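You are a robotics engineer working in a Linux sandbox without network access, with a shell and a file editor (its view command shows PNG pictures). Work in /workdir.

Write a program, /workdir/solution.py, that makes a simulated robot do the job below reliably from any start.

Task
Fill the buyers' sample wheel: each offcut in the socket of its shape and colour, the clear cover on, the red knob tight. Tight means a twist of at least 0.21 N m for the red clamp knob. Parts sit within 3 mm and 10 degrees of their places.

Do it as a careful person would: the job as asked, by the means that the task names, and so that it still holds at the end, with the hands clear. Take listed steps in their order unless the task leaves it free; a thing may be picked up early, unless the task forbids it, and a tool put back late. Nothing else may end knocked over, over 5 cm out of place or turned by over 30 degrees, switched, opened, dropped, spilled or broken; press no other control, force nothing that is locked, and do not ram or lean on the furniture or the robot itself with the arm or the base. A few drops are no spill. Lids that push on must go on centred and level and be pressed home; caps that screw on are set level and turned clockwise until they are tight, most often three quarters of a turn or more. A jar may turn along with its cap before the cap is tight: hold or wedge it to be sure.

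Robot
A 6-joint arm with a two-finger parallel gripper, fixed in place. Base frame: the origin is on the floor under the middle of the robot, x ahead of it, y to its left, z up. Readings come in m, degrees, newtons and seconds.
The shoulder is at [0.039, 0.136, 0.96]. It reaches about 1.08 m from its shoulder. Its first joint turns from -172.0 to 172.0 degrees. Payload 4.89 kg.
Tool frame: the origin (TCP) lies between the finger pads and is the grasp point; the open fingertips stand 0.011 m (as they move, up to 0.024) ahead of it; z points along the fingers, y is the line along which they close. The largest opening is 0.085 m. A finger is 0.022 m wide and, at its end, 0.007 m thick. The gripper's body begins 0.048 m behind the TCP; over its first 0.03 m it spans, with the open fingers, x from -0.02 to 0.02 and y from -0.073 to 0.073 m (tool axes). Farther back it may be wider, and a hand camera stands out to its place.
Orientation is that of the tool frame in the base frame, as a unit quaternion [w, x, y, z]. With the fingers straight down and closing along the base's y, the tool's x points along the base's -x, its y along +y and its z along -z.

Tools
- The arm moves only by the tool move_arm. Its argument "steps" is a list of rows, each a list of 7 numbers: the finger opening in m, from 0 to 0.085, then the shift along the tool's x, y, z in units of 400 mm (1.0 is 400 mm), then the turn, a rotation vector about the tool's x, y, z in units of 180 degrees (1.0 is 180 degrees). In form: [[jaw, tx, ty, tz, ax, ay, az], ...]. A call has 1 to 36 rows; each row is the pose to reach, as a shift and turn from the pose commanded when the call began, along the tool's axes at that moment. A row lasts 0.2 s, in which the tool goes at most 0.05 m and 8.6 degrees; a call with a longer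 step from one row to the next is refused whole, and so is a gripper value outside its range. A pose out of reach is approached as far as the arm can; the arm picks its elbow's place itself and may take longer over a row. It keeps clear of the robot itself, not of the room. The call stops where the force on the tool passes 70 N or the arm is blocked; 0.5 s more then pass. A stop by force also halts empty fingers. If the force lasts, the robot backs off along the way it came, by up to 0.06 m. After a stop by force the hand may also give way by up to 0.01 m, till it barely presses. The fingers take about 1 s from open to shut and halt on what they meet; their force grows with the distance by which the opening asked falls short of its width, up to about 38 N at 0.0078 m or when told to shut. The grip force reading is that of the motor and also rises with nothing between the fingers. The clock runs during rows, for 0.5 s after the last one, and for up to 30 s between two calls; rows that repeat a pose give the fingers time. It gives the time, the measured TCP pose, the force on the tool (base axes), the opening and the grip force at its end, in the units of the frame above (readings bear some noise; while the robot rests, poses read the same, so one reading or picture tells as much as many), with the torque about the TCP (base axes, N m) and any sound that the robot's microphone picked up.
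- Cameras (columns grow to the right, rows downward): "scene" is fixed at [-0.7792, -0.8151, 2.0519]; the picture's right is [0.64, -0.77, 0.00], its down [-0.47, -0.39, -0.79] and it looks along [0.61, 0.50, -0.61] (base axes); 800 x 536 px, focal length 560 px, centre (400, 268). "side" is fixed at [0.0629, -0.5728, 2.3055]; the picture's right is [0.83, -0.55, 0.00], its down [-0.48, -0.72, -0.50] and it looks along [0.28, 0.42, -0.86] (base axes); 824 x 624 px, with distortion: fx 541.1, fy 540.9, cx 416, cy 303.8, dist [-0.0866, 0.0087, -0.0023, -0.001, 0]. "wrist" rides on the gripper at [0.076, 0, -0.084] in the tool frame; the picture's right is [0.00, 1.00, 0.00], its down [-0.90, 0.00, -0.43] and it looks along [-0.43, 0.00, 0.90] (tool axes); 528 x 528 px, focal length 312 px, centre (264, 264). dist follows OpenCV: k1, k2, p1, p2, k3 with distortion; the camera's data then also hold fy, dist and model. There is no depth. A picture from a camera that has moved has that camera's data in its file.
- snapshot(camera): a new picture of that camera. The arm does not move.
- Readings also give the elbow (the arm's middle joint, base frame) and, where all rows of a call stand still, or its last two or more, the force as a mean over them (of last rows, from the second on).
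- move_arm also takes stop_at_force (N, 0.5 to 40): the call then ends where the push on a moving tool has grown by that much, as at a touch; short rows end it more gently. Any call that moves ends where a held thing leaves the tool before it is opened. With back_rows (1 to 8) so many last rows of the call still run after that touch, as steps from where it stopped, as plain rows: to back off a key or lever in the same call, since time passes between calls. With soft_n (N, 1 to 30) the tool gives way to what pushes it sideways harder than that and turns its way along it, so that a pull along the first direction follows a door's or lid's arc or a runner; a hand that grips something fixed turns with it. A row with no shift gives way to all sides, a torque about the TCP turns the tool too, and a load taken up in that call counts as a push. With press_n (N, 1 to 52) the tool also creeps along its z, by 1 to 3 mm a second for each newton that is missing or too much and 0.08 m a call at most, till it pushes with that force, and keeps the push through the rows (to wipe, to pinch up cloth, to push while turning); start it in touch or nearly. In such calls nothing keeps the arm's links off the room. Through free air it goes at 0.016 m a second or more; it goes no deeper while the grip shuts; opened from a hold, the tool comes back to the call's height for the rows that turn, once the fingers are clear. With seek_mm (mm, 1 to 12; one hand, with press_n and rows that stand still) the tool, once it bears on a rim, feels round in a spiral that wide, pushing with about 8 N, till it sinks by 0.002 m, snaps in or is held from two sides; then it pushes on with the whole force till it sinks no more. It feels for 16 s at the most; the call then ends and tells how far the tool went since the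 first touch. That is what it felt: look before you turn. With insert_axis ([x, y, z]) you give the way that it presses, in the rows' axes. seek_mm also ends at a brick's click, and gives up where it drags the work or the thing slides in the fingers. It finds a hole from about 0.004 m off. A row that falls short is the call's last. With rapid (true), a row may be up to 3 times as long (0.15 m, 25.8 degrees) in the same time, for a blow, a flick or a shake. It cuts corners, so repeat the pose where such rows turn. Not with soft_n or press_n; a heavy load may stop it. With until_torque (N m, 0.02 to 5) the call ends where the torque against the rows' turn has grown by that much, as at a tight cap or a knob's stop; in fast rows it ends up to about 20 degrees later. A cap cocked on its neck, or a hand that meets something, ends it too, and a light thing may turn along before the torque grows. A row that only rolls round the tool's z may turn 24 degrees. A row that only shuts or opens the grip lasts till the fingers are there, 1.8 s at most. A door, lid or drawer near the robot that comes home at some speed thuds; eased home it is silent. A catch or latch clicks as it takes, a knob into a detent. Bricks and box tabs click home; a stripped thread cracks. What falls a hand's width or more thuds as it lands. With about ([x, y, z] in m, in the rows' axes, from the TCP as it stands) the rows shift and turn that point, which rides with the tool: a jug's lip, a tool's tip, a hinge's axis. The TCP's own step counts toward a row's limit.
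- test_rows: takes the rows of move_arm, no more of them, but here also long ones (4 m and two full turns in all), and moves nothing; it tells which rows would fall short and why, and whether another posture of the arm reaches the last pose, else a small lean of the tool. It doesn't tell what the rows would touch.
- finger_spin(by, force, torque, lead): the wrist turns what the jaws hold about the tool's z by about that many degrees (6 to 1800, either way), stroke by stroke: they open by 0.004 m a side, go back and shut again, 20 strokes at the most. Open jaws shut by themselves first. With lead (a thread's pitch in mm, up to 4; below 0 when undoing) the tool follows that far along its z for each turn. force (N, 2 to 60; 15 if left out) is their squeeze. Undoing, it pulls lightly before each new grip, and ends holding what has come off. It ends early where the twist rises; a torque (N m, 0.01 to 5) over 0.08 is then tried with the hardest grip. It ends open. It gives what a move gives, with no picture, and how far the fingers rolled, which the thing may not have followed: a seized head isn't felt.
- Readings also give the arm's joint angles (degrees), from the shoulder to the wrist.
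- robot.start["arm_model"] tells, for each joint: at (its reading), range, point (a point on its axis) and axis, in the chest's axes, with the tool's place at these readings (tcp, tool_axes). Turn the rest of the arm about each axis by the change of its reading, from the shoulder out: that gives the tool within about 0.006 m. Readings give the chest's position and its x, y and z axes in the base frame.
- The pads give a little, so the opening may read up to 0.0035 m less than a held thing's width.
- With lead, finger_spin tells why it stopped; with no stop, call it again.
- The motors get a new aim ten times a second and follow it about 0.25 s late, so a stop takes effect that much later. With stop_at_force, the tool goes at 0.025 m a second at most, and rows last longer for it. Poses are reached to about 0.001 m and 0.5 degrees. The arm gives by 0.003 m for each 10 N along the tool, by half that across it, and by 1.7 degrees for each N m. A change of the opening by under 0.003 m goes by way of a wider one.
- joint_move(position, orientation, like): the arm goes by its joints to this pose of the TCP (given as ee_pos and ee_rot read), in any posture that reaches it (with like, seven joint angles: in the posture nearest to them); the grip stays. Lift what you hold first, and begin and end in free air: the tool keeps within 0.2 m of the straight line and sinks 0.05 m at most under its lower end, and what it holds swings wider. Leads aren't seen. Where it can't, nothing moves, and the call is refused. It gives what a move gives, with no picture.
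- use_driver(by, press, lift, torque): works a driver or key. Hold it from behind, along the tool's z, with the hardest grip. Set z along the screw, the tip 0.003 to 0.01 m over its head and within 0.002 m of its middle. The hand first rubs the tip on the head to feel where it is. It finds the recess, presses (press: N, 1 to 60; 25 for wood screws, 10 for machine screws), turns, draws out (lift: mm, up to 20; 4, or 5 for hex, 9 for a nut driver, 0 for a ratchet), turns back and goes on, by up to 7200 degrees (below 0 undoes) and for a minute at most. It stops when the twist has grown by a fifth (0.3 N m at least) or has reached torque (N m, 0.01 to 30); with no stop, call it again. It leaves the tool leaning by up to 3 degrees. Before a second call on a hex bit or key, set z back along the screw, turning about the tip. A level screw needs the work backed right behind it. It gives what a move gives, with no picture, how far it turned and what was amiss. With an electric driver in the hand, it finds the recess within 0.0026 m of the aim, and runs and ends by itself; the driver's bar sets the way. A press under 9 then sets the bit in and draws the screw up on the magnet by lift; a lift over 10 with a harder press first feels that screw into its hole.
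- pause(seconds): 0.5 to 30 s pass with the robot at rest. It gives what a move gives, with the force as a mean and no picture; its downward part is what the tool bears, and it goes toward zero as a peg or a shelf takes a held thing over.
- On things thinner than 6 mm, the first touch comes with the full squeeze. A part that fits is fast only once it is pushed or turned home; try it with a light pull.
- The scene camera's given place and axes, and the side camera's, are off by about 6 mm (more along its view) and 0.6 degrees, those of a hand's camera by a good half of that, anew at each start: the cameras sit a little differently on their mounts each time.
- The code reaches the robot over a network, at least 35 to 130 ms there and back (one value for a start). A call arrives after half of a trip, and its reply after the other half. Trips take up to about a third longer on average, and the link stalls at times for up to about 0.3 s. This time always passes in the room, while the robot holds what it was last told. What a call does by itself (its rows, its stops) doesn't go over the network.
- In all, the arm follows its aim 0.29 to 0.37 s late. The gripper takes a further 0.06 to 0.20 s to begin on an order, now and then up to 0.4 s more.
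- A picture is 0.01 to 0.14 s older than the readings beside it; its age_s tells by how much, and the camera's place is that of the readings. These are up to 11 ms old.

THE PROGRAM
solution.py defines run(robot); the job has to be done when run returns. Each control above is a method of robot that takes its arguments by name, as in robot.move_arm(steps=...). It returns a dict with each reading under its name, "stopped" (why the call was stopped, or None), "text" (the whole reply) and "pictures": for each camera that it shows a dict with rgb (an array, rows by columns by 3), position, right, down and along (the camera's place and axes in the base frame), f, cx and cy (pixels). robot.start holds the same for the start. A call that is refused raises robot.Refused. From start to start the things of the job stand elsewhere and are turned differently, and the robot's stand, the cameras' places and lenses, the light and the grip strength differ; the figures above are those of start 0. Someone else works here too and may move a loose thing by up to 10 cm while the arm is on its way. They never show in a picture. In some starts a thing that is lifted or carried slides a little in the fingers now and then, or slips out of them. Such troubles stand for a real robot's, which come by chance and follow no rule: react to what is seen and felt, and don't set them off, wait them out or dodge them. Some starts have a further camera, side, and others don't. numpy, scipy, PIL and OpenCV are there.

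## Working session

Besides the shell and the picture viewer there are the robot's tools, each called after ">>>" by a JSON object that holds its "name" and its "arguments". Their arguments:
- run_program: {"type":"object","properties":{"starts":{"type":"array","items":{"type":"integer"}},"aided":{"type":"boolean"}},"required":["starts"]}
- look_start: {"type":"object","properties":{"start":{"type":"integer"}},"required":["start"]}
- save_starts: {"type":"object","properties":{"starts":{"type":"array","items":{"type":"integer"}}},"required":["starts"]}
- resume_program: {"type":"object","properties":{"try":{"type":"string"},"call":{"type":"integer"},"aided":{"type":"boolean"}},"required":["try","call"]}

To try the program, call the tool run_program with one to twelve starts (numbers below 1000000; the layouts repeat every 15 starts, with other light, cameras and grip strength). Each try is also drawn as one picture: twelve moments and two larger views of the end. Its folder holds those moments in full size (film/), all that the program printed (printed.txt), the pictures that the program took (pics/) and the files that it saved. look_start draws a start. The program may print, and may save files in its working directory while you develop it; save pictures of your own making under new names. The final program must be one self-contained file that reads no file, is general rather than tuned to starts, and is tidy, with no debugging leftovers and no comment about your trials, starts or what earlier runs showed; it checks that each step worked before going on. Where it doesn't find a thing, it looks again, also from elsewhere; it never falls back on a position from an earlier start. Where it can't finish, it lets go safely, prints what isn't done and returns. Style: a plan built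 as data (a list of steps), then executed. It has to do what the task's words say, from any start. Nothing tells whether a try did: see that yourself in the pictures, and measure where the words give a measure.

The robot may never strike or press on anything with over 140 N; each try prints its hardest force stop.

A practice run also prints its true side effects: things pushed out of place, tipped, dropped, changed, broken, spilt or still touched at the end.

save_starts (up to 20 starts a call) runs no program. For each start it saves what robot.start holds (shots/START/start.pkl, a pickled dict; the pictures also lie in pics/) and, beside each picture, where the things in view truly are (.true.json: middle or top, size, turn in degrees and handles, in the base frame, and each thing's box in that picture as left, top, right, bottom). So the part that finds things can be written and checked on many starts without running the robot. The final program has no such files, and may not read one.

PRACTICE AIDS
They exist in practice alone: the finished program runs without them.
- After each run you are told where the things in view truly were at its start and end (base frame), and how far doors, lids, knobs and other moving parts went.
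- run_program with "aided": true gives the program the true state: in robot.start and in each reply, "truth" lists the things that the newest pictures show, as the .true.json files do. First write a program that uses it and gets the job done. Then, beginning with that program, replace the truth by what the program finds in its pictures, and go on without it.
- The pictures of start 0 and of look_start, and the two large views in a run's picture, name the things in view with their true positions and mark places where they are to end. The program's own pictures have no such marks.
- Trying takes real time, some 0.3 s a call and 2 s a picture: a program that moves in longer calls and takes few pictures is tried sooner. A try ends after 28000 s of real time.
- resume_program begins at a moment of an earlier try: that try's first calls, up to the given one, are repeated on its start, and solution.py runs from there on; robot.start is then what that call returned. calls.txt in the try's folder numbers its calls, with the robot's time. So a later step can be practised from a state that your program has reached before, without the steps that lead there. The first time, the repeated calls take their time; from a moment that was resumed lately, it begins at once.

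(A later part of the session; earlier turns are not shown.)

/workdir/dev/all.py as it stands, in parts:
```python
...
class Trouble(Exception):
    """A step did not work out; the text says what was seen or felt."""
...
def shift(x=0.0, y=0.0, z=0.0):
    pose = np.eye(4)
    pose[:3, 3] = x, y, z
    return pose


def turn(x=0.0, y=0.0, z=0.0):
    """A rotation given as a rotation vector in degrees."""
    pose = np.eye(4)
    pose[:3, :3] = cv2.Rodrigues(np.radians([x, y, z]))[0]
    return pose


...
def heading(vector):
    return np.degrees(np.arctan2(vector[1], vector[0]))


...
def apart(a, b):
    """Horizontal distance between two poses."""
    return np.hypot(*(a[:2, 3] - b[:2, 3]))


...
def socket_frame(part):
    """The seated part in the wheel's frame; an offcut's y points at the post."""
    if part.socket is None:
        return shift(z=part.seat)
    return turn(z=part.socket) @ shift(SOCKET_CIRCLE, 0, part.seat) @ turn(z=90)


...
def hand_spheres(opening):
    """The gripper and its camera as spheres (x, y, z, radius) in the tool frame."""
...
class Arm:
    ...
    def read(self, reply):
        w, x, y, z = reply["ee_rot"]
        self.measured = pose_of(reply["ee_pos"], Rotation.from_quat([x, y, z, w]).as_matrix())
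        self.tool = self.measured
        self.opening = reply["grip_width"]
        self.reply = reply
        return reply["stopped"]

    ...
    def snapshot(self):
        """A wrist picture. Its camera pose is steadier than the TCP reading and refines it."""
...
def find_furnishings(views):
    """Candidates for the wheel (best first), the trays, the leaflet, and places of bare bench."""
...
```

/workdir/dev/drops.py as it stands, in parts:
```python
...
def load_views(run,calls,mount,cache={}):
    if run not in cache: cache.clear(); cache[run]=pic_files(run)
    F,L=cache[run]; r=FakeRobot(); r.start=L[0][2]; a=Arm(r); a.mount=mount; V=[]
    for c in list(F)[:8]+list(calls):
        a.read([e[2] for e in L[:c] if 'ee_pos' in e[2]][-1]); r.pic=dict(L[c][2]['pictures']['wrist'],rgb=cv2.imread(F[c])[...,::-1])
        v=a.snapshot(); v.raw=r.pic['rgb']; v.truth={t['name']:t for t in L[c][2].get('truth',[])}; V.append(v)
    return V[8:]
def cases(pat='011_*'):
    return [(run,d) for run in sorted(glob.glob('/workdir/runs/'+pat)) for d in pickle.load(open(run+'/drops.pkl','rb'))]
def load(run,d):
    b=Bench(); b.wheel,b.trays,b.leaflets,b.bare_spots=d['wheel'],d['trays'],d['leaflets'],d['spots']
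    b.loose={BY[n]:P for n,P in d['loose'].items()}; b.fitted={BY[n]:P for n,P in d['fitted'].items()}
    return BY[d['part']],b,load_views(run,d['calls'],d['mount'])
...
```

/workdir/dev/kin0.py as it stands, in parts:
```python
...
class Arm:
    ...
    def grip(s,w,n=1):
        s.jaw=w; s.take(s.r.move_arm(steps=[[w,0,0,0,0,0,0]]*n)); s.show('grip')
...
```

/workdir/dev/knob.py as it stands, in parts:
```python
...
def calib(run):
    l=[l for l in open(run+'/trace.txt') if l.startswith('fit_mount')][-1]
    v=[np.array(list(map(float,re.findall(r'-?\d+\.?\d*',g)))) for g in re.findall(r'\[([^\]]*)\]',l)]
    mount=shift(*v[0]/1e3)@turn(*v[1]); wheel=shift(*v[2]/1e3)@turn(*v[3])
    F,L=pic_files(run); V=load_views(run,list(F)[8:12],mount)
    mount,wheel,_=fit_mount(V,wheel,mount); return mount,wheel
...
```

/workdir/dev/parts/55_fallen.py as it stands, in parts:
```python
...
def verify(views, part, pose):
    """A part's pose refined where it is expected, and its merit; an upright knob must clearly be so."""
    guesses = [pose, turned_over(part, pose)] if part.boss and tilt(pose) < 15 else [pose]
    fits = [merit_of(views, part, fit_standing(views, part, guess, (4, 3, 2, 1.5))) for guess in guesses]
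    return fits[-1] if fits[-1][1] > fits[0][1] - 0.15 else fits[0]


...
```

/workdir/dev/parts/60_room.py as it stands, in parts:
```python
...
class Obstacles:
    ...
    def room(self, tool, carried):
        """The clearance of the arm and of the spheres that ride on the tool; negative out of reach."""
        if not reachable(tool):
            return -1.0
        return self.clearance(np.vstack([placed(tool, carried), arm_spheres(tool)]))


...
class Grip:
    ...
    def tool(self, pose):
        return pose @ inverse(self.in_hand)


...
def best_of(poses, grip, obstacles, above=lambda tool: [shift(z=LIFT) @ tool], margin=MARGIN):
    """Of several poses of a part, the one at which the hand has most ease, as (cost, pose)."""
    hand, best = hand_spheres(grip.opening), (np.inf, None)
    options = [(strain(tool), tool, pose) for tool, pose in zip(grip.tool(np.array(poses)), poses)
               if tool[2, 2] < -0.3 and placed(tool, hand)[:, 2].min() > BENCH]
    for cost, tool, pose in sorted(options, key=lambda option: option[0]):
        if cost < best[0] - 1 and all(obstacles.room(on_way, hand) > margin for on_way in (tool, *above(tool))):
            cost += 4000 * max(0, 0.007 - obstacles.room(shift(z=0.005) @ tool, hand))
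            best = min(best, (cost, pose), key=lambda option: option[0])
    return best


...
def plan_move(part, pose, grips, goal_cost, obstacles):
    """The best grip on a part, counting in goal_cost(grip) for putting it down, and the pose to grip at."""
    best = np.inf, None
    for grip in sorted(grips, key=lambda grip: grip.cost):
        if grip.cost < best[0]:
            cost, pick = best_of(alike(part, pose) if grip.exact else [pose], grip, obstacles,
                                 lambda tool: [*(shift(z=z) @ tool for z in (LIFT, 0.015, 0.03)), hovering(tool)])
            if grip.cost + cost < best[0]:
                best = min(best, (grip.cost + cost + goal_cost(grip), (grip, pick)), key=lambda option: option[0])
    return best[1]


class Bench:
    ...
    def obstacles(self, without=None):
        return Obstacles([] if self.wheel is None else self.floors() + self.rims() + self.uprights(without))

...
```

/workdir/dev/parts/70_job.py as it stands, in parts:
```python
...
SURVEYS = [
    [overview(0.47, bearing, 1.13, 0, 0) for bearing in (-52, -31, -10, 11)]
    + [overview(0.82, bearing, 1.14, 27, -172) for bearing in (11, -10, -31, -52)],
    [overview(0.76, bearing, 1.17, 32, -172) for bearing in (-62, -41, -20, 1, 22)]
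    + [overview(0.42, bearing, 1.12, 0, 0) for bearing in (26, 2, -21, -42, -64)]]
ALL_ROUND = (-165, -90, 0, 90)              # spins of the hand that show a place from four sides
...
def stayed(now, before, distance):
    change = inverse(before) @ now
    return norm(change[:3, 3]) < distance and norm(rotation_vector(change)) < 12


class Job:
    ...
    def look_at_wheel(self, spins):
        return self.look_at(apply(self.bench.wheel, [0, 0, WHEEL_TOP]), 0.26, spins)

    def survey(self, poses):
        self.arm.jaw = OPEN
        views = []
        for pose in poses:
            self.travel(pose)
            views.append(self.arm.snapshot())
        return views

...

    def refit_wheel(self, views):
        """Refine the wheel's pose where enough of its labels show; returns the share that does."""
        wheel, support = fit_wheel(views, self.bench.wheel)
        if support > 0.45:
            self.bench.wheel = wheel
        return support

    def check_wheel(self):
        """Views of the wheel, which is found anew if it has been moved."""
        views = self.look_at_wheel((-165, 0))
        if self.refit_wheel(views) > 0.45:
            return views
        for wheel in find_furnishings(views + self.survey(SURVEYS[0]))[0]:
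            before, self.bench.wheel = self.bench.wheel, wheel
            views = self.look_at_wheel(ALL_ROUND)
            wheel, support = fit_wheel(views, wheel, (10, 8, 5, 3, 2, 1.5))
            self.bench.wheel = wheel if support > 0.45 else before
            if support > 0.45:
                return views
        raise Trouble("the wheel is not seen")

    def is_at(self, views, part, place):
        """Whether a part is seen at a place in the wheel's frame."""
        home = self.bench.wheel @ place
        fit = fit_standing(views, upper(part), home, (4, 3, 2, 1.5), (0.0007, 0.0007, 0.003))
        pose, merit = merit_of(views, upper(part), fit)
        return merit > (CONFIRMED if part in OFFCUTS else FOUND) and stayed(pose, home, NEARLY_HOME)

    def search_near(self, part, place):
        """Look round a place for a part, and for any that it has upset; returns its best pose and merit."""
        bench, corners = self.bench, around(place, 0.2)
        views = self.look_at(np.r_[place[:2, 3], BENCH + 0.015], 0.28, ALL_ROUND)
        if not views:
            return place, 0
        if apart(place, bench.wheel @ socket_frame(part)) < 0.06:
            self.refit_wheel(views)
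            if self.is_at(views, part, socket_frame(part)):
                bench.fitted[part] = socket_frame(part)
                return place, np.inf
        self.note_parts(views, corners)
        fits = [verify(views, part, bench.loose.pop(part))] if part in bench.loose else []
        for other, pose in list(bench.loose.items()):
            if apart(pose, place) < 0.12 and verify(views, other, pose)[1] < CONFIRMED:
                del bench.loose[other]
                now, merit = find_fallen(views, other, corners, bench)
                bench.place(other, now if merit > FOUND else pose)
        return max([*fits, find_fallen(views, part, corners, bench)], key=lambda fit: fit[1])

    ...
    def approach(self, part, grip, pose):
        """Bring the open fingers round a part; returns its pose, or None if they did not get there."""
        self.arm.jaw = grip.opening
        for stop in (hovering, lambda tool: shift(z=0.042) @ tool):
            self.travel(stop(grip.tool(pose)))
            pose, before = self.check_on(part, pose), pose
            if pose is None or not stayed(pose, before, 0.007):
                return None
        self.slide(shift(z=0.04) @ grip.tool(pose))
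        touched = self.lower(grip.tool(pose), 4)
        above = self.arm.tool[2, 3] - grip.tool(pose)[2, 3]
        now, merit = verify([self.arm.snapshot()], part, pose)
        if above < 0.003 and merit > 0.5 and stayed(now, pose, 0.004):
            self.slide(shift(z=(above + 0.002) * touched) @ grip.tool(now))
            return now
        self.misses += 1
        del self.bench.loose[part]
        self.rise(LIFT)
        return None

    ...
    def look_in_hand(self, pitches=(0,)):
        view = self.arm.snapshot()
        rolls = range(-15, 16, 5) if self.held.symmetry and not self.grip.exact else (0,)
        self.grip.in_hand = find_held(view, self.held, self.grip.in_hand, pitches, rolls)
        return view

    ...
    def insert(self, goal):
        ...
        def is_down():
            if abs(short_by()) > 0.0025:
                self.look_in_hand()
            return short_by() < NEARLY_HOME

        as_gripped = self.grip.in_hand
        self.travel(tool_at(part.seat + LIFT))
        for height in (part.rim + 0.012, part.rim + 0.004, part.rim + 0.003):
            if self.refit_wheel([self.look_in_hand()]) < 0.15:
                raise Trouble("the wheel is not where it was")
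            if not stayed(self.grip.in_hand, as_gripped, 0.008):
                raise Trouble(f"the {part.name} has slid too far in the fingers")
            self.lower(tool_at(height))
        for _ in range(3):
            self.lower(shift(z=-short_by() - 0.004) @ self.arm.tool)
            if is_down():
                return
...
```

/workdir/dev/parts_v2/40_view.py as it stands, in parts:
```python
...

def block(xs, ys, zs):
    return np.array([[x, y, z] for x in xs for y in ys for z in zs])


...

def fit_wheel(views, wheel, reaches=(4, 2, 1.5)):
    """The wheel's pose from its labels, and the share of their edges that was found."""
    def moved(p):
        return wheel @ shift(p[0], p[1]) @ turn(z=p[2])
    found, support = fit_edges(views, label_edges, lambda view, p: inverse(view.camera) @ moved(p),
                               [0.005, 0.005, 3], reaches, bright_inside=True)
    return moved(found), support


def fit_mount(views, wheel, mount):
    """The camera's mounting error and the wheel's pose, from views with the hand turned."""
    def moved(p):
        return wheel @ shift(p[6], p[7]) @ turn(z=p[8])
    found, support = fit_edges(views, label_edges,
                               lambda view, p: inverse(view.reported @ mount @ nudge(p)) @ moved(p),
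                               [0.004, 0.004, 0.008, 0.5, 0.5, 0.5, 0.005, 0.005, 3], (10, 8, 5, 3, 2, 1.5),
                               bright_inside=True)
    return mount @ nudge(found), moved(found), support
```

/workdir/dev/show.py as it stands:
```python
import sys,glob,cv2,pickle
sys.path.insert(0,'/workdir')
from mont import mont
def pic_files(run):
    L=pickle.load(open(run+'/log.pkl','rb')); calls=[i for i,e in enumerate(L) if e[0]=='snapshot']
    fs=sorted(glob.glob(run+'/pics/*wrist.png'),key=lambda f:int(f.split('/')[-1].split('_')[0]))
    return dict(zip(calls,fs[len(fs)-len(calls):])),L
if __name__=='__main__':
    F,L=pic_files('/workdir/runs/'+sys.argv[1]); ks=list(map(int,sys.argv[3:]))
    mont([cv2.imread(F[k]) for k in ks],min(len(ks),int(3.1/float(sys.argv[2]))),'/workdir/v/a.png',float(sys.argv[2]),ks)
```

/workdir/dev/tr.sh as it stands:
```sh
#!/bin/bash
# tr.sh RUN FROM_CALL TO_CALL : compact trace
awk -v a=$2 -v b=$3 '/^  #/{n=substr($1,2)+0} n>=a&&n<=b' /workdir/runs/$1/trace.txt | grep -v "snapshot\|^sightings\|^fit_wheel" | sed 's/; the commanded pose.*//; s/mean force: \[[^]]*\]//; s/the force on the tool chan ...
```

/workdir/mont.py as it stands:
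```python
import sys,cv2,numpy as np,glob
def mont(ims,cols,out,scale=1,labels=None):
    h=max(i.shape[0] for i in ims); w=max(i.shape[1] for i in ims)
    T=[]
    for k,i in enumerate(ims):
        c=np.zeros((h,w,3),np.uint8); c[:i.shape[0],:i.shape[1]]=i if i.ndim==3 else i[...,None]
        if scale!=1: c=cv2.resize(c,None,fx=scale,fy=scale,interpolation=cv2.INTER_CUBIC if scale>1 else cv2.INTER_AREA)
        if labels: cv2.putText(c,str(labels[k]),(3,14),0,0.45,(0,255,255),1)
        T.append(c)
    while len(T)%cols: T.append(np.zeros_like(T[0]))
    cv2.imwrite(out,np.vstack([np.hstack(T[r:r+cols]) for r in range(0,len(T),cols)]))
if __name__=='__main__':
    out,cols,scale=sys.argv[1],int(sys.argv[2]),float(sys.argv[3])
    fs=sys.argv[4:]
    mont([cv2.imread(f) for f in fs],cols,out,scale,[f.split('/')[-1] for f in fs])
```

```bash
cd /workdir; dev/tr.sh 015_start65 183 266 175 | grep -v "w 0.08[45]" | sed 's/yaw.*tilt/tilt/'; python dev/show.py 015_start65 0.75 195 204 208 224 230 246 252 259 2>&1 | tail -1; grep snapshot runs/015_start65/trace.txt | awk '{printf "%s ",$1}' | tr -d '#' | tr ' ' '\n' | awk '$1>190&&$1<270{printf "%s ",$1}'
```

```text
 #183 mv 8 f4 t 273.2 [0.8799, -0.1739, 0.7807] F [-0.6, 0.3, 0.5] w 0.0273 0.0 
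verify nylon ro m 1.22 d [0.5 0.1 0. ] [ 879.9 -174. 760. ] tilt 0.0 
 #185 mv 1 t 274.3 [0.8801, -0.174, 0.781] F [0.5, -0.2, -0.4] w 0.0273 0.0 
 #186 mv 1 t 275.8 [0.8801, -0.1739, 0.781] F [1.0, -0.1, -0.5] w 0.0158 35.7 
 #188 mv 4 t 277.4 [0.879, -0.1742, 0.8477] F [1.4, -0.6, -0.3] w 0.0158 35.8 
 #189 mv 8 t 279.8 [0.6972, -0.2114, 0.8584] F [-0.2, -0.1, -0.2] w 0.0158 35.3 
find_held d [-0. 0. -0.9] rv[-0. 0. -0.] m 0.76 [ 697.1 -211.8 838.4] tilt 0.2 
 #191 mv 9 f6 t 282.8 [0.6946, -0.2132, 0.8181] F [-0.8, 0.1, 0.3] w 0.0001 27.2 stopped in row 9: the held thing left the tool
 #192 mv 3 t 284.1 [0.6946, -0.2132, 0.8183] F [-0.6, -0.5, 0.6] w 0.0001 27.2 
 #193 mv 1 t 285.0 [0.6948, -0.2132, 0.8235] F [0.6, 0.5, -0.1] w 0.0001 27.3 
PRINT the nylon rod in its socket: the nylon rod left the fingers
 #194 mv 3 t 286.4 [0.6952, -0.2136, 0.8803] F [0.1, -0.1, 0.8] w 0.0001 26.9 
is_at nylon ro False m 0.33 d [0.3 0. 1.1] 
verify nylon ro m 1.14 d [-0.9 -0.3 -0.1] [ 691.9 -252.9 759.8] tilt 90.0 
find_fallen nylon ro m 1.14 [ 691.9 -252.9 759.8] tilt 90.0 
plan_move nylon rod NONE
plan_move nylon rod cost 26 exact 0 w 15.7 o 29.4 lean 47
 #203 mv 11 t 314.9 [0.6555, -0.282, 0.8472] F [0.4, -0.2, -0.6] w 0.0294 0.0 
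verify nylon ro m 0.44 d [-0.1 0.5 0. ] [ 691.8 -252.4 759.8] tilt 90.0 
verify nylon ro m 0.44 d [-0.1 0.5 0. ] [ 691.8 -252.4 759.8] tilt 90.0 
is_at nylon ro False m 0.37 d [0.4 0.1 1.2] 
verify nylon ro m 1.12 d [0.3 0.4 0. ] [ 692.8 -251.5 760. ] tilt 90.0 
find_fallen nylon ro m 1.12 [ 692.8 -251.5 760. ] tilt 90.0 
plan_move nylon rod NONE
plan_move nylon rod cost 26 exact 0 w 15.7 o 29.5 lean 45
 #213 mv 10 t 346.6 [0.6591, -0.2799, 0.8494] F [-0.9, 0.2, 0.1] w 0.0295 0.0 
verify nylon ro m 0.36 d [0.7 0.5 0. ] [ 693.5 -251. 760. ] tilt 90.0 
verify nylon ro m 0.36 d [0.7 0.5 0. ] [ 693.5 -251. 760. ] tilt 90.0 
is_at nylon ro False m 0.37 d [-0.1 0.1 1.3] 
verify nylon ro m 1.10 d [-0.2 0.4 -0. ] [ 693.1 -251.2 759.9] tilt 90.0 
find_fallen nylon ro m 1.10 [ 693.1 -251.2 759.9] tilt 90.0 
plan_move nylon rod NONE
plan_move nylon rod cost 25 exact 0 w 15.7 o 26.7 lean 40
 #223 mv 33 t 383.2 [0.6628, -0.2797, 0.8502] F [0.5, 0.5, -0.7] w 0.0272 0.0 
verify nylon ro m 1.17 d [-0.3 -1. -0. ] [ 692.8 -252.2 759.9] tilt 90.0 
verify nylon ro m 1.17 d [-0.3 -1. -0. ] [ 692.8 -252.2 759.9] tilt 90.0 
 #225 mv 1 t 384.7 [0.679, -0.2632, 0.8221] F [0.3, -0.1, -0.1] w 0.0272 0.1 
verify nylon ro m 1.19 d [-0.2 0.5 0. ] [ 692.7 -251.7 759.9] tilt 90.0 
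verify nylon ro m 1.19 d [-0.2 0.5 0. ] [ 692.7 -251.7 759.9] tilt 90.0 
 #227 mv 1 t 386.1 [0.6788, -0.2635, 0.8203] F [-0.7, 0.1, -1.0] w 0.0272 0.0 
 #228 mv 9 f4 t 388.6 [0.6789, -0.2657, 0.7794] F [-0.5, -0.4, 0.9] w 0.0272 0.1 
verify nylon ro m 1.07 d [-0.1 -0.1 0. ] [ 692.6 -251.8 759.9] tilt 90.0 
 #230 mv 1 t 389.7 [0.6793, -0.2635, 0.7792] F [0.4, -0.6, 0.4] w 0.0272 0.1 
 #231 mv 1 t 391.2 [0.6771, -0.2624, 0.7796] F [-5.2, 4.8, 0.9] w 0.0173 35.7 
 #233 mv 4 t 393.2 [0.6791, -0.2643, 0.8465] F [-0.6, 0.5, -0.2] w 0.0 27.7 stopped in row 4: the held thing left the tool
 #234 mv 3 t 394.5 [0.679, -0.2643, 0.8465] F [-0.2, -0.5, 0.1] w 0.0 27.6 
 #235 mv 1 t 395.4 [0.6791, -0.2641, 0.8519] F [-0.5, -0.1, -0.4] w 0.0 28.1 
PRINT the nylon rod in its socket: the nylon rod left the fingers
 #236 mv 2 t 396.5 [0.679, -0.2639, 0.8798] F [0.4, -0.4, 0.7] w 0.0 27.6 
is_at nylon ro False m 0.37 d [-0.2 0.2 -0.8] 
verify nylon ro m 1.19 d [ 0. -0. 0.] [ 692.6 -253.3 761.9] tilt 82.9 
find_fallen nylon ro m 1.19 [ 692.6 -253.3 761.9] tilt 82.9 
plan_move nylon rod NONE
plan_move nylon rod cost 22 exact 0 w 15.7 o 26.7 lean 45
 #245 mv 36 t 427.4 [0.6556, -0.2783, 0.8476] F [0.3, 0.7, 0.1] w 0.0263 0.1 
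verify nylon ro m 1.15 d [-0.6 -0.1 0. ] [ 692. -253.5 761.9] tilt 82.9 
verify nylon ro m 1.15 d [-0.6 -0.1 0. ] [ 692. -253.5 761.9] tilt 82.9 
 #247 mv 1 t 428.9 [0.6759, -0.2635, 0.8205] F [0.2, -0.5, 0.1] w 0.0263 0.0 
verify nylon ro m 1.21 d [-0.8 -0.4 0. ] [ 691.2 -253.9 762. ] tilt 82.9 
verify nylon ro m 1.21 d [-0.8 -0.4 0. ] [ 691.2 -253.9 762. ] tilt 82.9 
 #249 mv 1 t 430.4 [0.6759, -0.2648, 0.8185] F [-0.3, 0.2, -0.5] w 0.0263 0.1 
 #250 mv 9 f4 t 432.9 [0.6742, -0.2642, 0.7784] F [0.0, -0.7, -0.2] w 0.0263 0.2 
verify nylon ro m 1.16 d [-0.2 -0.1 -0. ] [ 690.9 -254. 761.9] tilt 82.9 
 #252 mv 1 t 434.0 [0.6742, -0.264, 0.7784] F [0.0, -0.8, -0.4] w 0.0263 0.2 
 #253 mv 1 t 435.3 [0.6754, -0.2656, 0.7783] F [3.2, -5.0, 0.3] w 0.0173 35.4 
 #255 mv 4 t 437.2 [0.674, -0.2648, 0.8455] F [-0.2, -0.1, -0.5] w 0.0001 28.3 stopped in row 4: the held thing left the tool
 #256 mv 3 t 438.6 [0.674, -0.2648, 0.8455] F [0.0, -0.4, 1.0] w 0.0001 28.6 
 #257 mv 1 t 439.5 [0.6739, -0.265, 0.8509] F [0.2, -0.1, -0.5] w 0.0001 29.1 
PRINT the nylon rod in its socket: the nylon rod left the fingers
 #258 mv 2 t 440.6 [0.6742, -0.265, 0.8801] F [-0.5, 0.2, -0.3] w 0.0001 28.7 
is_at nylon ro False m 0.23 d [0.2 0.3 1.7] 
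verify nylon ro m 1.01 d [-0.1 -0.1 -0. ] [ 682. -253.4 766.3] tilt 63.2 
find_fallen nylon ro m 0.66 [ 682. -253.4 766.3] tilt 63.2 
KeyError: 195
196 198 200 202 204 206 208 210 212 214 216 218 220 222 224 226 229 232 238 240 242 244 246 248 251 254 260 262 264 266 269 
```

```bash
cd /workdir; python dev/show.py 015_start65 0.75 204 226 229 232 248 251 254 264
```

```text
(no output)
```

View /workdir/v/a.png

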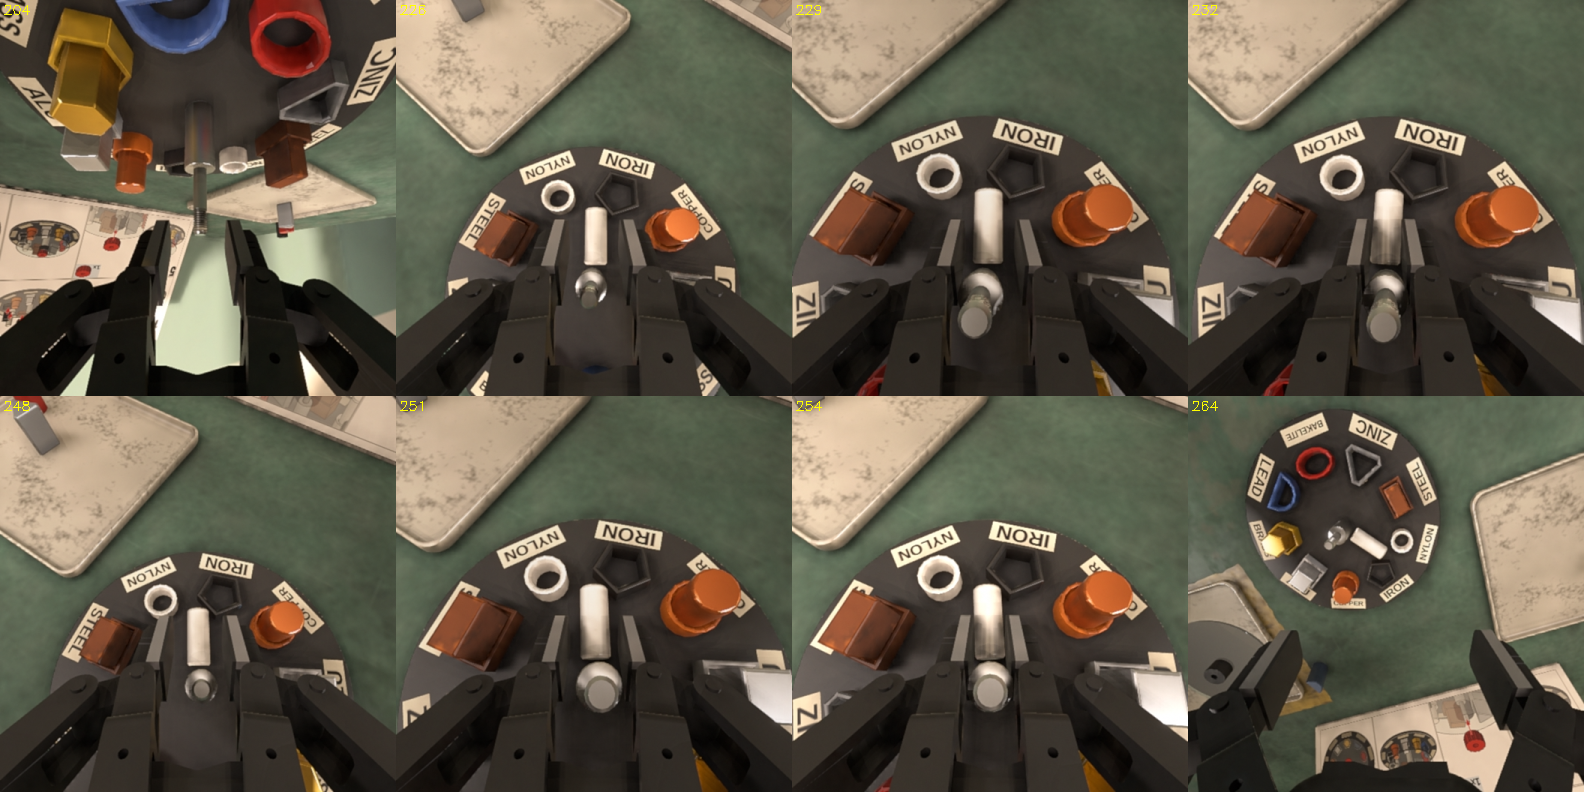

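```bash
cd /workdir; for r in 64 67 68 72 73; do echo == $r; awk '/^  #/{n=$1} /PRINT|find_fallen|set_down|exact 0/{print n, $0}' runs/015_start$r/trace.txt | cut -c1-120 | grep -v "cpu\|done: the"; done; for r in 62 64 65 66 67 68 69 70 71 72 73; do grep -c seek_mm runs/015_start$r/trace.txt; done | xargs; grep -h "^is_at" runs/015*/trace.txt | awk '{print $4,$6}' | sort | awk '{a[$1]=a[$1]" "$2} END{for(k in a)print k,a[k]}' | cut -c1-260
```

```text
== 64
#89 PRINT the brass hexagon in its socket: the brass hexagon left the fingers
#98 find_fallen brass he m 0.97 [ 725.3 -261.9  786.7] yaw -145.5 tilt 1.3 
#119 find_fallen brass he m 0.85 [ 726.3 -260.4  787.3] yaw -34.6 tilt 0.9 
#127 find_fallen brass he m 1.00 [ 725.1 -262.2  786.7] yaw 36.4 tilt 2.1 
#143 find_fallen brass he m 0.78 [ 724.5 -261.5  789.1] yaw 21.2 tilt 2.0 
#151 find_fallen brass he m 0.97 [ 725.2 -262.2  786.3] yaw 36.2 tilt 1.7 
#151 plan_move brass hexagon cost 9 exact 0 w 25.0 o 36.3 lean 14
#169 set_down done
#342 PRINT the clear cover on: the clear cover left the fingers
#351 find_fallen clear co m 1.45 [ 850.3 -601.9  755.9] yaw 30.4 tilt 0.0 
== 67
#169 PRINT the lead half round in its socket: the lead half round left the fingers
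#178 find_fallen lead hal m 1.35 [712.9 -20.3 764. ] yaw -31.3 tilt 0.0 
== 68
#193 PRINT the bakelite oval in its socket: the bakelite oval has slid too far in the fingers
#201 set_down done
== 72
#81 PRINT the brass hexagon in its socket: the brass hexagon left the fingers
#90 find_fallen brass he m 1.03 [ 577.7 -311.8  760. ] yaw -40.9 tilt 0.0 
#111 find_fallen brass he m 0.90 [ 576.7 -310.6  760. ] yaw 83.9 tilt 0.0 
#119 find_fallen brass he m 1.00 [ 577.5 -312.1  760. ] yaw 138.7 tilt 0.0 
#143 find_fallen brass he m 1.01 [ 577.4 -312.   760. ] yaw 78.2 tilt 0.0 
== 73
#59 PRINT the aluminium square in its socket: the aluminium square has slid too far in the fingers
#67 set_down done
#238 PRINT the zinc triangle in its socket: the zinc triangle left the fingers
#247 find_fallen zinc tri m 1.20 [ 560.3 -172.3  752.2] yaw -151.5 tilt 90.0 
#247 plan_move zinc triangle cost 20 exact 0 w 40.0 o 51.8 lean 15
#265 set_down done
#265 plan_move zinc triangle cost 8 exact 0 w 25.3 o 36.3 lean 33
#283 set_down done
1 1 2 3 0 0 0 1 2 2 0
True  0.78 0.81 0.84 0.84 0.85 0.85 0.86 0.88 0.89 0.90 0.91 0.91 0.92 0.92 0.92 0.92 0.93 0.93 0.94 0.94 0.95 0.95 0.95 0.96 0.96 0.96 0.96 0.96 0.96 0.97 0.97 0.97 0.98 0.98 0.99 0.99 1.00 1.00 1.00 1.01 1.01 1.01 1.01 1.01 1.02 1.02 1.02 1.03 1.03 1.03 1.03
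m  d d d d d d d d d d d d d d d d d d d d d d d d d d d d d d d d d d d d d d d d d d d d d
False  0.16 0.21 0.21 0.23 0.23 0.25 0.33 0.33 0.37 0.37 0.37
```

```bash
cd /workdir/dev; cat > sub.py <<'E'
def sub(p,old,new):
    p='/workdir/dev/parts/'+p; s=open(p).read(); assert s.count(old)==1,(p,old,s.count(old)); open(p,'w').write(s.replace(old,new))
E
python - <<'E'
from sub import sub
sub('40_view.py','''def fit_wheel(views, wheel, reaches=(4, 2, 1.5)):''','''def fit_wheel(views, wheel, reaches):''')
sub('40_view.py','''0.005, 0.005, 3], (10, 8, 5, 3, 2, 1.5),
                               bright_inside=True)''','''0.005, 0.005, 3], WIDE, bright_inside=True)''')
sub('40_view.py','''def block(xs, ys, zs):''','''NARROW = (4, 3, 2, 1.5)                     # pixels within which edges are sought, round by round
WIDE = (40, 32, 24, 20, 16, 12, 8, 5, 3, 2, 1.5)


def block(xs, ys, zs):''')
sub('55_fallen.py','guess, (4, 3, 2, 1.5)))','guess, NARROW))')
sub('70_job.py','home, (4, 3, 2, 1.5), (0.0007','home, NARROW, (0.0007')
sub('70_job.py','''    def refit_wheel(self, views):
        """Refine the wheel's pose where enough of its labels show; returns the share that does."""
        wheel, support = fit_wheel(views, self.bench.wheel)
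''','''    def refit_wheel(self, views, reaches):
        """Refine the wheel's pose where enough of its labels show; returns the share that does."""
        wheel, support = fit_wheel(views, self.bench.wheel, reaches)
''')
s=open('parts/70_job.py').read()
old=s[s.index("        views = self.look_at_wheel((-165, 0))"):s.index("    def is_at(")]
sub('70_job.py',old,'''        views, before = self.look_at_wheel((-165, 0)), self.bench.wheel
        if self.refit_wheel(views, WIDE) > 0.45:
            return views
        for self.bench.wheel in find_furnishings(views + self.survey(SURVEYS[0]))[0]:
            views = self.look_at_wheel(ALL_ROUND)
            if self.refit_wheel(views, WIDE) > 0.45:
                return views
        self.bench.wheel = before
        raise Trouble("the wheel is not seen")

'''.replace("        for self.bench.wheel in find_furnishings(views + self.survey(SURVEYS[0]))[0]:\n","        for wheel in find_furnishings(views + self.survey(SURVEYS[0]))[0]:\n            self.bench.wheel = wheel\n"))
sub('70_job.py','''        if apart(place, bench.wheel @ socket_frame(part)) < 0.06:
            self.refit_wheel(views)
''','''        if apart(place, bench.wheel) < 0.15:
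            self.refit_wheel(views, WIDE)
''')
sub('70_job.py','self.refit_wheel([self.look_in_hand()])','self.refit_wheel([self.look_in_hand()], NARROW)')
sub('70_job.py','''            if pose is None or not stayed(pose, before, 0.007):
                return None''','''            self.misses += pose is None
            if pose is None or not stayed(pose, before, 0.007):
                return None''')
sub('60_room.py','''    hand, best = hand_spheres(grip.opening), (np.inf, None)''','''    hand, best = np.vstack([hand_spheres(grip.opening), hand_spheres(grip.width)]), (np.inf, None)''')
sub('60_room.py','''            if grip.cost + cost < best[0]:
                best = min(best, (grip.cost + cost + goal_cost(grip), (grip, pick)), key=lambda option: option[0])''','''            if grip.cost + cost < best[0]:
                straddles = obstacles.room(grip.tool(pick), hand_spheres(0)) < -0.003
                cost += grip.cost + 40 * straddles + goal_cost(grip)
                best = min(best, (cost, (grip, pick)), key=lambda option: option[0])''')
E
cat > t42.py <<'E'
# wide vs narrow wheel refit on multi-view sets
from knob import *
import multiprocessing as mp
cv2.setNumThreads(1)
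def one(a):
    run,d=a; p,b,V=load(run,d)
    if apart(d['last'],b.wheel)>0.15: return None
    (w1,s1),(w2,s2)=fit_wheel(V,b.wheel,NARROW),fit_wheel(V,b.wheel,WIDE)
    rng=np.random.default_rng(0); bad=[]
    for k in range(6):
        w3,s3=fit_wheel(V,b.wheel@shift(*rng.normal(0,0.02,2))@turn(z=rng.normal(0,8)),WIDE)
        bad.append('ok' if apart(w3,w1)<0.0005 and s3>0.45 else '%.2f'%s3)
    return '%.2f %.2f d %.2f %s'%(s1,s2,apart(w1,w2)*1e3,' '.join(bad))
if __name__=='__main__':
    for r in mp.Pool(2).map(one,cases()):
        if r: print(r)
    run='/workdir/runs/015_start65'; m,w=calib(run); w2,s=fit_wheel(load_views(run,[260,262,264,266],m),w,WIDE); print(s,w2[:2,3]*1e3,heading(w2[:3,0]))
E
export OMP_NUM_THREADS=1 OPENBLAS_NUM_THREADS=1; python t42.py; cat t28.py | head -20
```

```text
0.89 0.89 d 0.00 ok ok ok ok 0.10 ok
0.87 0.87 d 0.00 ok ok ok ok 0.10 ok
0.79 0.79 d 0.00 ok ok ok ok 0.21 ok
0.82 0.82 d 0.00 ok ok ok ok 0.09 ok
0.92 0.92 d 0.00 ok ok ok ok 0.12 ok
0.92 0.92 d 0.00 ok ok ok ok 0.08 ok
0.91 0.91 d 0.00 ok ok ok ok 0.06 ok
0.91 0.91 d 0.00 ok ok ok ok 0.12 ok
0.90 0.90 d 0.00 ok ok ok ok 0.09 ok
0.98 0.98 d 0.00 ok ok ok ok 0.09 ok
0.91 0.91 d 0.00 ok ok ok ok 0.09 ok
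0.91 0.91 d 0.00 ok ok ok ok 0.10 ok
0.91 0.91 d 0.00 ok ok ok ok 0.11 ok
0.96 0.96 d 0.00 ok ok ok ok 0.09 ok
0.97 0.97 d 0.00 ok ok ok ok 0.11 ok
0.94 0.94 d 0.00 ok ok ok ok 0.08 ok
0.86 0.86 d 0.00 ok ok 0.19 ok 0.07 ok
0.93 0.93 d 0.00 ok ok ok ok 0.08 ok
0.85 0.85 d 0.00 ok ok ok ok 0.06 ok
0.94 0.94 d 0.00 ok ok ok ok 0.06 ok
0.93 0.93 d 0.00 ok ok ok ok 0.08 ok
0.94 0.94 d 0.00 ok ok ok ok 0.09 ok
0.94 0.94 d 0.00 ok ok ok ok 0.08 ok
0.95 0.95 d 0.00 ok ok ok ok 0.07 ok
0.90 0.90 d 0.00 ok ok ok ok 0.05 ok
0.92 0.92 d 0.00 ok ok ok ok 0.05 ok
0.89 0.89 d 0.00 ok ok ok ok 0.06 ok
0.9493521790341578 [ 656.63 -274.75] -11.263766325771432
from drops import *
import multiprocessing as mp, cProfile,pstats
cv2.setNumThreads(1)
def setup(k):
    run,d=cases()[k]; p=BY[d['part']]; b=Bench(); b.wheel,b.trays,b.leaflets,b.bare_spots=d['wheel'],d['trays'],d['leaflets'],d['spots']
    b.loose={BY[n]:P for n,P in d['loose'].items()}; b.fitted={BY[n]:P for n,P in d['fitted'].items()}
    b.loose[p]=pickle.load(open('/workdir/dev/fallen_%d.pkl'%k,'rb'))
    class R: start=pickle.load(open(run+'/log.pkl','rb'))[0][2]
    j=Job(R); j.bench=b; return j,b,p
def one(k):
    j,b,p=setup(k); P=b.loose[p]; t1=time.process_time()
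    try:
        g,pk=j.choose_grip(p); t1=time.process_time()-t1; T=g.tool(pk); o=b.obstacles(p); sp=b.free_spots(p,P)
        gs='exact' if g.exact else 'stand' if abs(best_rest(p,g,sp,b.wheel,o)[1][2,2])>0.99 else 'lay'
        gs+=' w%.0f o%.0f c%.0f lean %.0f room %.1f'%(g.width*1e3,g.opening*1e3,g.cost,180-tilt(T),1e3*o.room(T,hand_spheres(g.opening)))
    except Trouble as x: gs='NOGRIP'
    return '%d %s t %.1f %s'%(k,short(p)[:5],t1,gs)
if __name__=='__main__':
    if len(sys.argv)==2:
        cProfile.run('print(one(int(sys.argv[1])))','/tmp/p'); pstats.Stats('/tmp/p').sort_stats('cumtime').print_stats(22)
```

```bash
cd /workdir/dev; export OMP_NUM_THREADS=1 OPENBLAS_NUM_THREADS=1; time python t28.py | sed 's/ room/ r/' | paste - - | cut -c1-150
```

```text
0 iron t 7.0 lay w40 o51 c43 lean 5 r 3.3	1 zinc t 0.1 exact w23 o34 c0 lean 0 r 1.6
2 steel t 3.2 stand w14 o25 c16 lean 42 r 4.6	3 brass t 15.9 lay w40 o51 c14 lean 41 r 3.4
4 knob t 7.3 stand w32 o44 c24 lean 6 r 3.1	5 lead t 10.9 lay w40 o51 c19 lean 43 r 3.5
6 coppe t 11.3 lay w40 o51 c22 lean 7 r 2.6	7 zinc t 4.3 stand w25 o36 c10 lean 31 r 3.1
8 iron t 6.6 stand w24 o35 c13 lean 40 r 2.8	9 steel t 4.1 stand w26 o37 c22 lean 39 r 3.0
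10 brass t 19.1 lay w40 o51 c13 lean 34 r 3.6	11 knob t 0.0 exact w32 o43 c0 lean 0 r 3.6
12 brass t 5.7 stand w24 o35 c13 lean 40 r 2.8	13 iron t 11.7 stand w24 o35 c23 lean 44 r 3.9
14 steel t 0.0 exact w14 o25 c0 lean 0 r 16.7	15 coppe t 5.9 stand w22 o33 c13 lean 42 r 2.9
16 nylon t 3.7 stand w16 o28 c30 lean 45 r 3.0	17 lead t 6.9 stand w27 o38 c20 lean 43 r 2.8
18 alumi t 0.0 exact w20 o31 c0 lean 0 r 5.0	19 knob t 0.0 exact w32 o43 c0 lean 0 r 3.6
20 brass t 8.4 stand w24 o46 c33 lean 52 r 5.0	21 alumi t 15.2 lay w40 o51 c15 lean 31 r 3.6
22 bakel t 7.7 lay w40 o51 c21 lean 9 r 1.6	23 zinc t 3.9 stand w24 o37 c15 lean 40 r 3.4
24 steel t 19.6 stand w14 o25 c35 lean 45 r 3.4	25 knob t 0.0 exact w32 o43 c0 lean 0 r 3.6
26 iron t 0.1 exact w24 o35 c15 lean 10 r 4.8	27 bakel t 4.3 stand w27 o38 c12 lean 58 r 2.7
28 steel t 0.0 exact w14 o25 c0 lean 0 r 16.7	29 knob t 0.1 exact w32 o43 c36 lean 36 r 2.8
30 steel t 3.1 stand w26 o37 c22 lean 43 r 3.1	31 brass t 5.2 stand w24 o36 c13 lean 37 r 2.8
32 bakel t 0.0 exact w17 o28 c0 lean 0 r 9.5	33 knob t 0.0 exact w32 o43 c0 lean 0 r 3.6
34 iron t 17.6 lay w40 o51 c12 lean 24 r 3.5	35 brass t 10.4 lay w40 o51 c14 lean 6 r 1.9
36 steel t 0.0 exact w14 o25 c0 lean 0 r 16.8	37 knob t 2.8 lay w30 o43 c44 lean 20 r 4.6
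38 zinc t 0.0 exact w23 o34 c0 lean 0 r 5.9	39 brass t 9.5 stand w24 o35 c12 lean 35 r 2.9
40 steel t 3.0 stand w26 o37 c22 lean 30 r 3.2	41 nylon t 9.3 lay w40 o51 c19 lean 44 r 3.6
42 lead t 6.5 stand w26 o38 c34 lean 48 r 3.0	43 knob t 0.0 exact w32 o43 c0 lean 0 r 3.6
real	2m9.983s
user	3m26.592s
sys	0m46.214s
```

```bash
cd /workdir
grep "finger_spin" runs/015_start62/trace.txt | cut -c1-330; grep -h finger_spin runs/015*/trace.txt | grep -o "stopped.*\|sound.*" | sort | uniq -c; grep -ho "sound[^/]*" runs/015*/trace.txt | sort | uniq -c; tail -12 runs/015_start62/calls.txt | cut -c1-100
```

```text
  #278 finger_spin 0 {'by': 720, 'force': 20, 'torque': 0.3, 'lead': 1.25} t 445.8 [0.7855, -0.2678, 0.8522] F [0.8, -0.4, 0.6] w 0.0476 0.1 mean force: [0.0, 0.19, -0.16] / fingers rolled: 720.0 / strokes: 6
  #279 finger_spin 0 {'by': 720, 'force': 20, 'torque': 0.3, 'lead': 1.25} t 500.7 [0.7853, -0.268, 0.8511] F [0.5, 0.4, 1.0] w 0.0476 0.1 mean force: [-0.17, -0.1, 0.04] / fingers rolled: 720.0 / strokes: 6
  #280 finger_spin 0 {'by': 720, 'force': 20, 'torque': 0.3, 'lead': 1.25} t 556.6 [0.7845, -0.2689, 0.8492] F [0.5, 0.5, 0.3] w 0.0476 0.1 mean force: [0.29, 0.2, -0.08] / fingers rolled: 720.0 / strokes: 6
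  #281 finger_spin 0 {'by': 720, 'force': 20, 'torque': 0.3, 'lead': 1.25} t 569.7 [0.7847, -0.2677, 0.8493] F [0.1, 0.4, 0.4] w 0.0472 0.0 mean force: [0.0, 0.08, 0.06] / fingers rolled: 8.0 / strokes: 2 / stopped: the twist at the wrist rose to the torque asked for
     11 stopped: the twist at the wrist rose to the torque asked for
277 390.7 s move_arm
278 445.8 s finger_spin
279 500.7 s finger_spin
280 556.6 s finger_spin
281 569.7 s finger_spin
282 571.1 s move_arm
283 571.2 s snapshot
284 576.2 s move_arm
285 576.3 s snapshot
286 581.9 s move_arm
287 582.0 s snapshot
288 584.0 s move_arm
```

```bash
cd /workdir; cat > solution.py <<'E'
import numpy as np
def run(robot):
    def yaws():
        t=robot.snapshot(camera="wrist").get("truth",[])
        return [(x["name"][:9],x["yaw"]) for x in t if x["name"].startswith(("red","sample wheel"))]
    r=robot.move_arm(steps=[[0.0]*7]*6); print("shut",r["grip_width"],r["ft_torque"],yaws())
    for sign,n in ((1,6),(-1,22)):
        out=[]
        for k in range(n):
            r=robot.move_arm(steps=[[0,0,0,0,0,0,sign*0.5/180]]*3)
            out.append(round(r["ft_torque"][2],2))
            if sign>0 and abs(out[-1])>0.4: break
        print(sign,out,yaws())
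E
```

```text
(no output)
```

>>> {"name": "resume_program", "arguments": {"try": "015_start62", "call": 281, "aided": true}}

```text
start 62: the program ran to its end; ended at 612 s after 32 calls; force stops 0; side effects: grade knob is still touched; picture: runs/016_start62/film.png
truly, at the start (base frame, m): sample wheel middle [0.786, -0.268, 0.786], turned -90.0 degrees; brass hexagon middle [0.873, 0.137, 0.76], turned 139.0 degrees; aluminium square middle [0.944, -0.206, 0.76], turned 164.0 degrees; copper round middle [0.968, 0.06, 0.76], turned 138.0 degrees; cast iron pentagon middle [0.625, -0.289, 0.76], turned -27.0 degrees; nylon rod middle [0.779, -0.087, 0.764], turned -162.0 degrees; rusty steel flat middle [0.607, -0.209, 0.76], turned -38.0 degrees; zinc triangle middle [0.709, -0.015, 0.764], turned 71.0 degrees; bakelite oval middle [0.545, -0.089, 0.76], turned -38.0 degrees; lead half round middle [0.606, 0.061, 0.76], turned -106.0 degrees; clear cover disc middle [0.801, -0.596, 0.756], turned -74.0 degrees; red clamp knob middle [0.512, -0.381, 0.749], turned 112.0 degrees
truly, at the end (base frame, m): sample wheel middle [0.785, -0.268, 0.786], turned -90.0 degrees; brass hexagon middle [0.719, -0.268, 0.772], turned 90.0 degrees; aluminium square middle [0.735, -0.309, 0.772], turned 130.0 degrees; copper round middle [0.774, -0.332, 0.772], turned -157.0 degrees; cast iron pentagon middle [0.819, -0.324, 0.772], turned -40.0 degrees; nylon rod middle [0.848, -0.29, 0.772], turned 178.0 degrees; rusty steel flat middle [0.847, -0.245, 0.772], turned -70.0 degrees; zinc triangle middle [0.818, -0.208, 0.772], turned 30.0 degrees; bakelite oval middle [0.774, -0.203, 0.772], turned 9.0 degrees; lead half round middle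 [0.735, -0.226, 0.772], turned -130.0 degrees; clear cover disc middle [0.785, -0.267, 0.805], turned 106.0 degrees; red clamp knob middle [0.785, -0.268, 0.826], turned 130.0 degrees; offcut tray middle [0.78, -0.02, 0.746], turned -90.0 degrees; sample wheel leaflet middle [1.074, -0.281, 0.873], turned -88.0 degrees; cover tray middle [0.808, -0.58, 0.746], turned -91.0 degrees
shut 0.0319 [-0.05, 0.01, 0.04] [('sample wh', -90.0), ('red clamp', 128.0), ('sample wh', -88.0)]
1 [0.19, 0.29, 0.18, 0.15, 0.24, 0.16] [('sample wh', -90.0), ('red clamp', 127.0), ('sample wh', -88.0)]
-1 [0.0, -0.11, -0.09, -0.07, -0.04, -0.06, -0.12, -0.05, -0.07, -0.07, -0.11, -0.09, -0.17, -0.17, -0.16, -0.12, -0.13, -0.12, -0.14, -0.16, -0.2, -0.14] [('sample wh', -90.0), ('red clamp', 130.0), ('sample wh', -88.0)]
```

```bash
cd /workdir; cat > solution.py <<'E'
import numpy as np
from scipy.spatial.transform import Rotation as R
def run(robot):
    def yaws():
        t=robot.snapshot(camera="wrist").get("truth",[])
        return [x["yaw"] for x in t if x["name"] in ("red clamp knob","sample wheel")]
    def roll(r):
        w,x,y,z=r["ee_rot"]; m=R.from_quat([x,y,z,w]).as_matrix(); return round(float(np.degrees(np.arctan2(m[1,1],m[0,1]))),1)
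    r=robot.move_arm(steps=[[0.0]*7]*6); print("shut",roll(r),r["finger_force"],yaws())
    for T in (0.15,0.21,0.25,0.3,0.35,0.4,0.5,0.6,0.8):
        r=robot.move_arm(steps=[[0,0,0,0,0,0,0.4*k/180] for k in range(1,37)],until_torque=T)
        print(T,r["stopped"],"roll",roll(r),"Tz",r["ft_torque"][2],yaws(),[l for l in r["text"].split("\n") if "sound" in l])
        robot.move_arm(steps=[[0.04,0,0,0,0,0,0]]); robot.move_arm(steps=[[0.0]*7]*4)
E
```

```text
(no output)
```

>>> {"name": "resume_program", "arguments": {"try": "015_start62", "call": 281, "aided": true}}

```text
start 62: the program ran to its end; ended at 653 s after 38 calls; force stops 0; side effects: grade knob is still touched; picture: runs/017_start62/film.png
truly, at the start (base frame, m): sample wheel middle [0.786, -0.268, 0.786], turned -90.0 degrees; brass hexagon middle [0.873, 0.137, 0.76], turned 139.0 degrees; aluminium square middle [0.944, -0.206, 0.76], turned 164.0 degrees; copper round middle [0.968, 0.06, 0.76], turned 138.0 degrees; cast iron pentagon middle [0.625, -0.289, 0.76], turned -27.0 degrees; nylon rod middle [0.779, -0.087, 0.764], turned -162.0 degrees; rusty steel flat middle [0.607, -0.209, 0.76], turned -38.0 degrees; zinc triangle middle [0.709, -0.015, 0.764], turned 71.0 degrees; bakelite oval middle [0.545, -0.089, 0.76], turned -38.0 degrees; lead half round middle [0.606, 0.061, 0.76], turned -106.0 degrees; clear cover disc middle [0.801, -0.596, 0.756], turned -74.0 degrees; red clamp knob middle [0.512, -0.381, 0.749], turned 112.0 degrees
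truly, at the end (base frame, m): sample wheel middle [0.785, -0.268, 0.786], turned -90.0 degrees; brass hexagon middle [0.719, -0.268, 0.772], turned 90.0 degrees; aluminium square middle [0.735, -0.309, 0.772], turned 130.0 degrees; copper round middle [0.774, -0.332, 0.772], turned -157.0 degrees; cast iron pentagon middle [0.819, -0.324, 0.772], turned -40.0 degrees; nylon rod middle [0.848, -0.29, 0.772], turned 178.0 degrees; rusty steel flat middle [0.847, -0.245, 0.772], turned -70.0 degrees; zinc triangle middle [0.818, -0.208, 0.772], turned 30.0 degrees; bakelite oval middle [0.774, -0.203, 0.772], turned 9.0 degrees; lead half round middle [0.735, -0.226, 0.772], turned -130.0 degrees; clear cover disc middle [0.785, -0.267, 0.805], turned 105.0 degrees; red clamp knob middle [0.785, -0.268, 0.826], turned 124.0 degrees; offcut tray middle [0.78, -0.02, 0.746], turned -90.0 degrees; sample wheel leaflet middle [1.074, -0.281, 0.873], turned -88.0 degrees; cover tray middle [0.808, -0.58, 0.746], turned -91.0 degrees
shut 46.3 20.8 [-90.0, 128.0]
0.15 stopped in row 4: the torque grew by the amount asked; the commanded pose is now the measured one roll 46.1 Tz -0.11 [-90.0, 128.0] []
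0.21 stopped in row 4: the torque grew by the amount asked; the commanded pose is now the measured one roll 46.0 Tz -0.04 [-90.0, 128.0] []
0.25 stopped in row 4: the torque grew by the amount asked; the commanded pose is now the measured one roll 45.8 Tz -0.02 [-90.0, 128.0] []
0.3 stopped in row 4: the torque grew by the amount asked; the commanded pose is now the measured one roll 45.6 Tz -0.02 [-90.0, 128.0] []
0.35 None roll 31.8 Tz 0.17 [-90.0, 127.0] []
0.4 None roll 17.4 Tz 0.19 [-90.0, 126.0] []
0.5 None roll 2.9 Tz 0.2 [-90.0, 125.0] []
0.6 None roll -11.4 Tz 0.22 [-90.0, 124.0] []
0.8 None roll -25.7 Tz 0.21 [-90.0, 124.0] []
```

```bash
cd /workdir
python - <<'E'
import glob,pickle,numpy as np
out=[]
for r in sorted(glob.glob('runs/0*/log.pkl')):
    try: L=pickle.load(open(r,'rb'))
    except Exception: continue
    f=[e[2]['finger_force'] for e in L if isinstance(e,tuple) and len(e)==3 and isinstance(e[2],dict) and 0.012<e[2].get('grip_width',0)<0.035 and e[2].get('finger_force',0)>8]
    s=[(e[2]['stopped'] or '')[-14:]+' '+[l for l in e[2]['text'].split('\n') if 'rolled' in l][0][16:] for e in L if e[0]=='finger_spin']
    if f: out.append((round(float(np.median(f)),1),r[5:16],s[-1] if s else ''))
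for o in sorted(out)[:12]: print(*o)
print([o[0] for o in sorted(out)])
E
```

```text
19.8 014_start55 rque asked for 40.0
20.7 015_start62 rque asked for 8.0
20.8 013_start59 rque asked for 12.0
21.8 013_start54 rque asked for 8.0
22.8 015_start69 rque asked for 8.0
22.8 015_start72 rque asked for 9.0
23.7 011_start39 
23.8 014_start56 hut on nothing 0.0
23.9 011_start41 
23.9 011_start45 
24.9 014_start61 
25.8 013_start51 rque asked for 1.0
[19.8, 20.7, 20.8, 21.8, 22.8, 22.8, 23.7, 23.8, 23.9, 23.9, 24.9, 25.8, 26.8, 26.9, 27.7, 28.7, 28.8, 28.9, 29.8, 30.7, 31.8, 31.8, 32.7, 32.8, 32.8, 32.8, 33.8, 33.8, 33.8, 34.8, 35.7, 35.8, 37.8, 37.9, 38.8, 39.8, 39.8, 41.8, 41.9, 42.8, 43.8, 43.9, 44.8]
```

```bash
cd /workdir; cat > solution.py <<'E'
def run(robot):
    def yaws():
        t=robot.snapshot(camera="wrist").get("truth",[])
        return [x["yaw"] for x in t if x["name"] in ("red clamp knob","sample wheel")]
    for T,by in ((0.45,360),(0.3,120),(0.26,120)):
        r=robot.finger_spin(by=by,force=20,torque=T,lead=1.25)
        print(T,r["stopped"],r["ee_pos"],[l for l in r["text"].split("\n") if l.split(":")[0] in("sound","fingers rolled","strokes")],yaws())
E
```

```text
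(no output)
```

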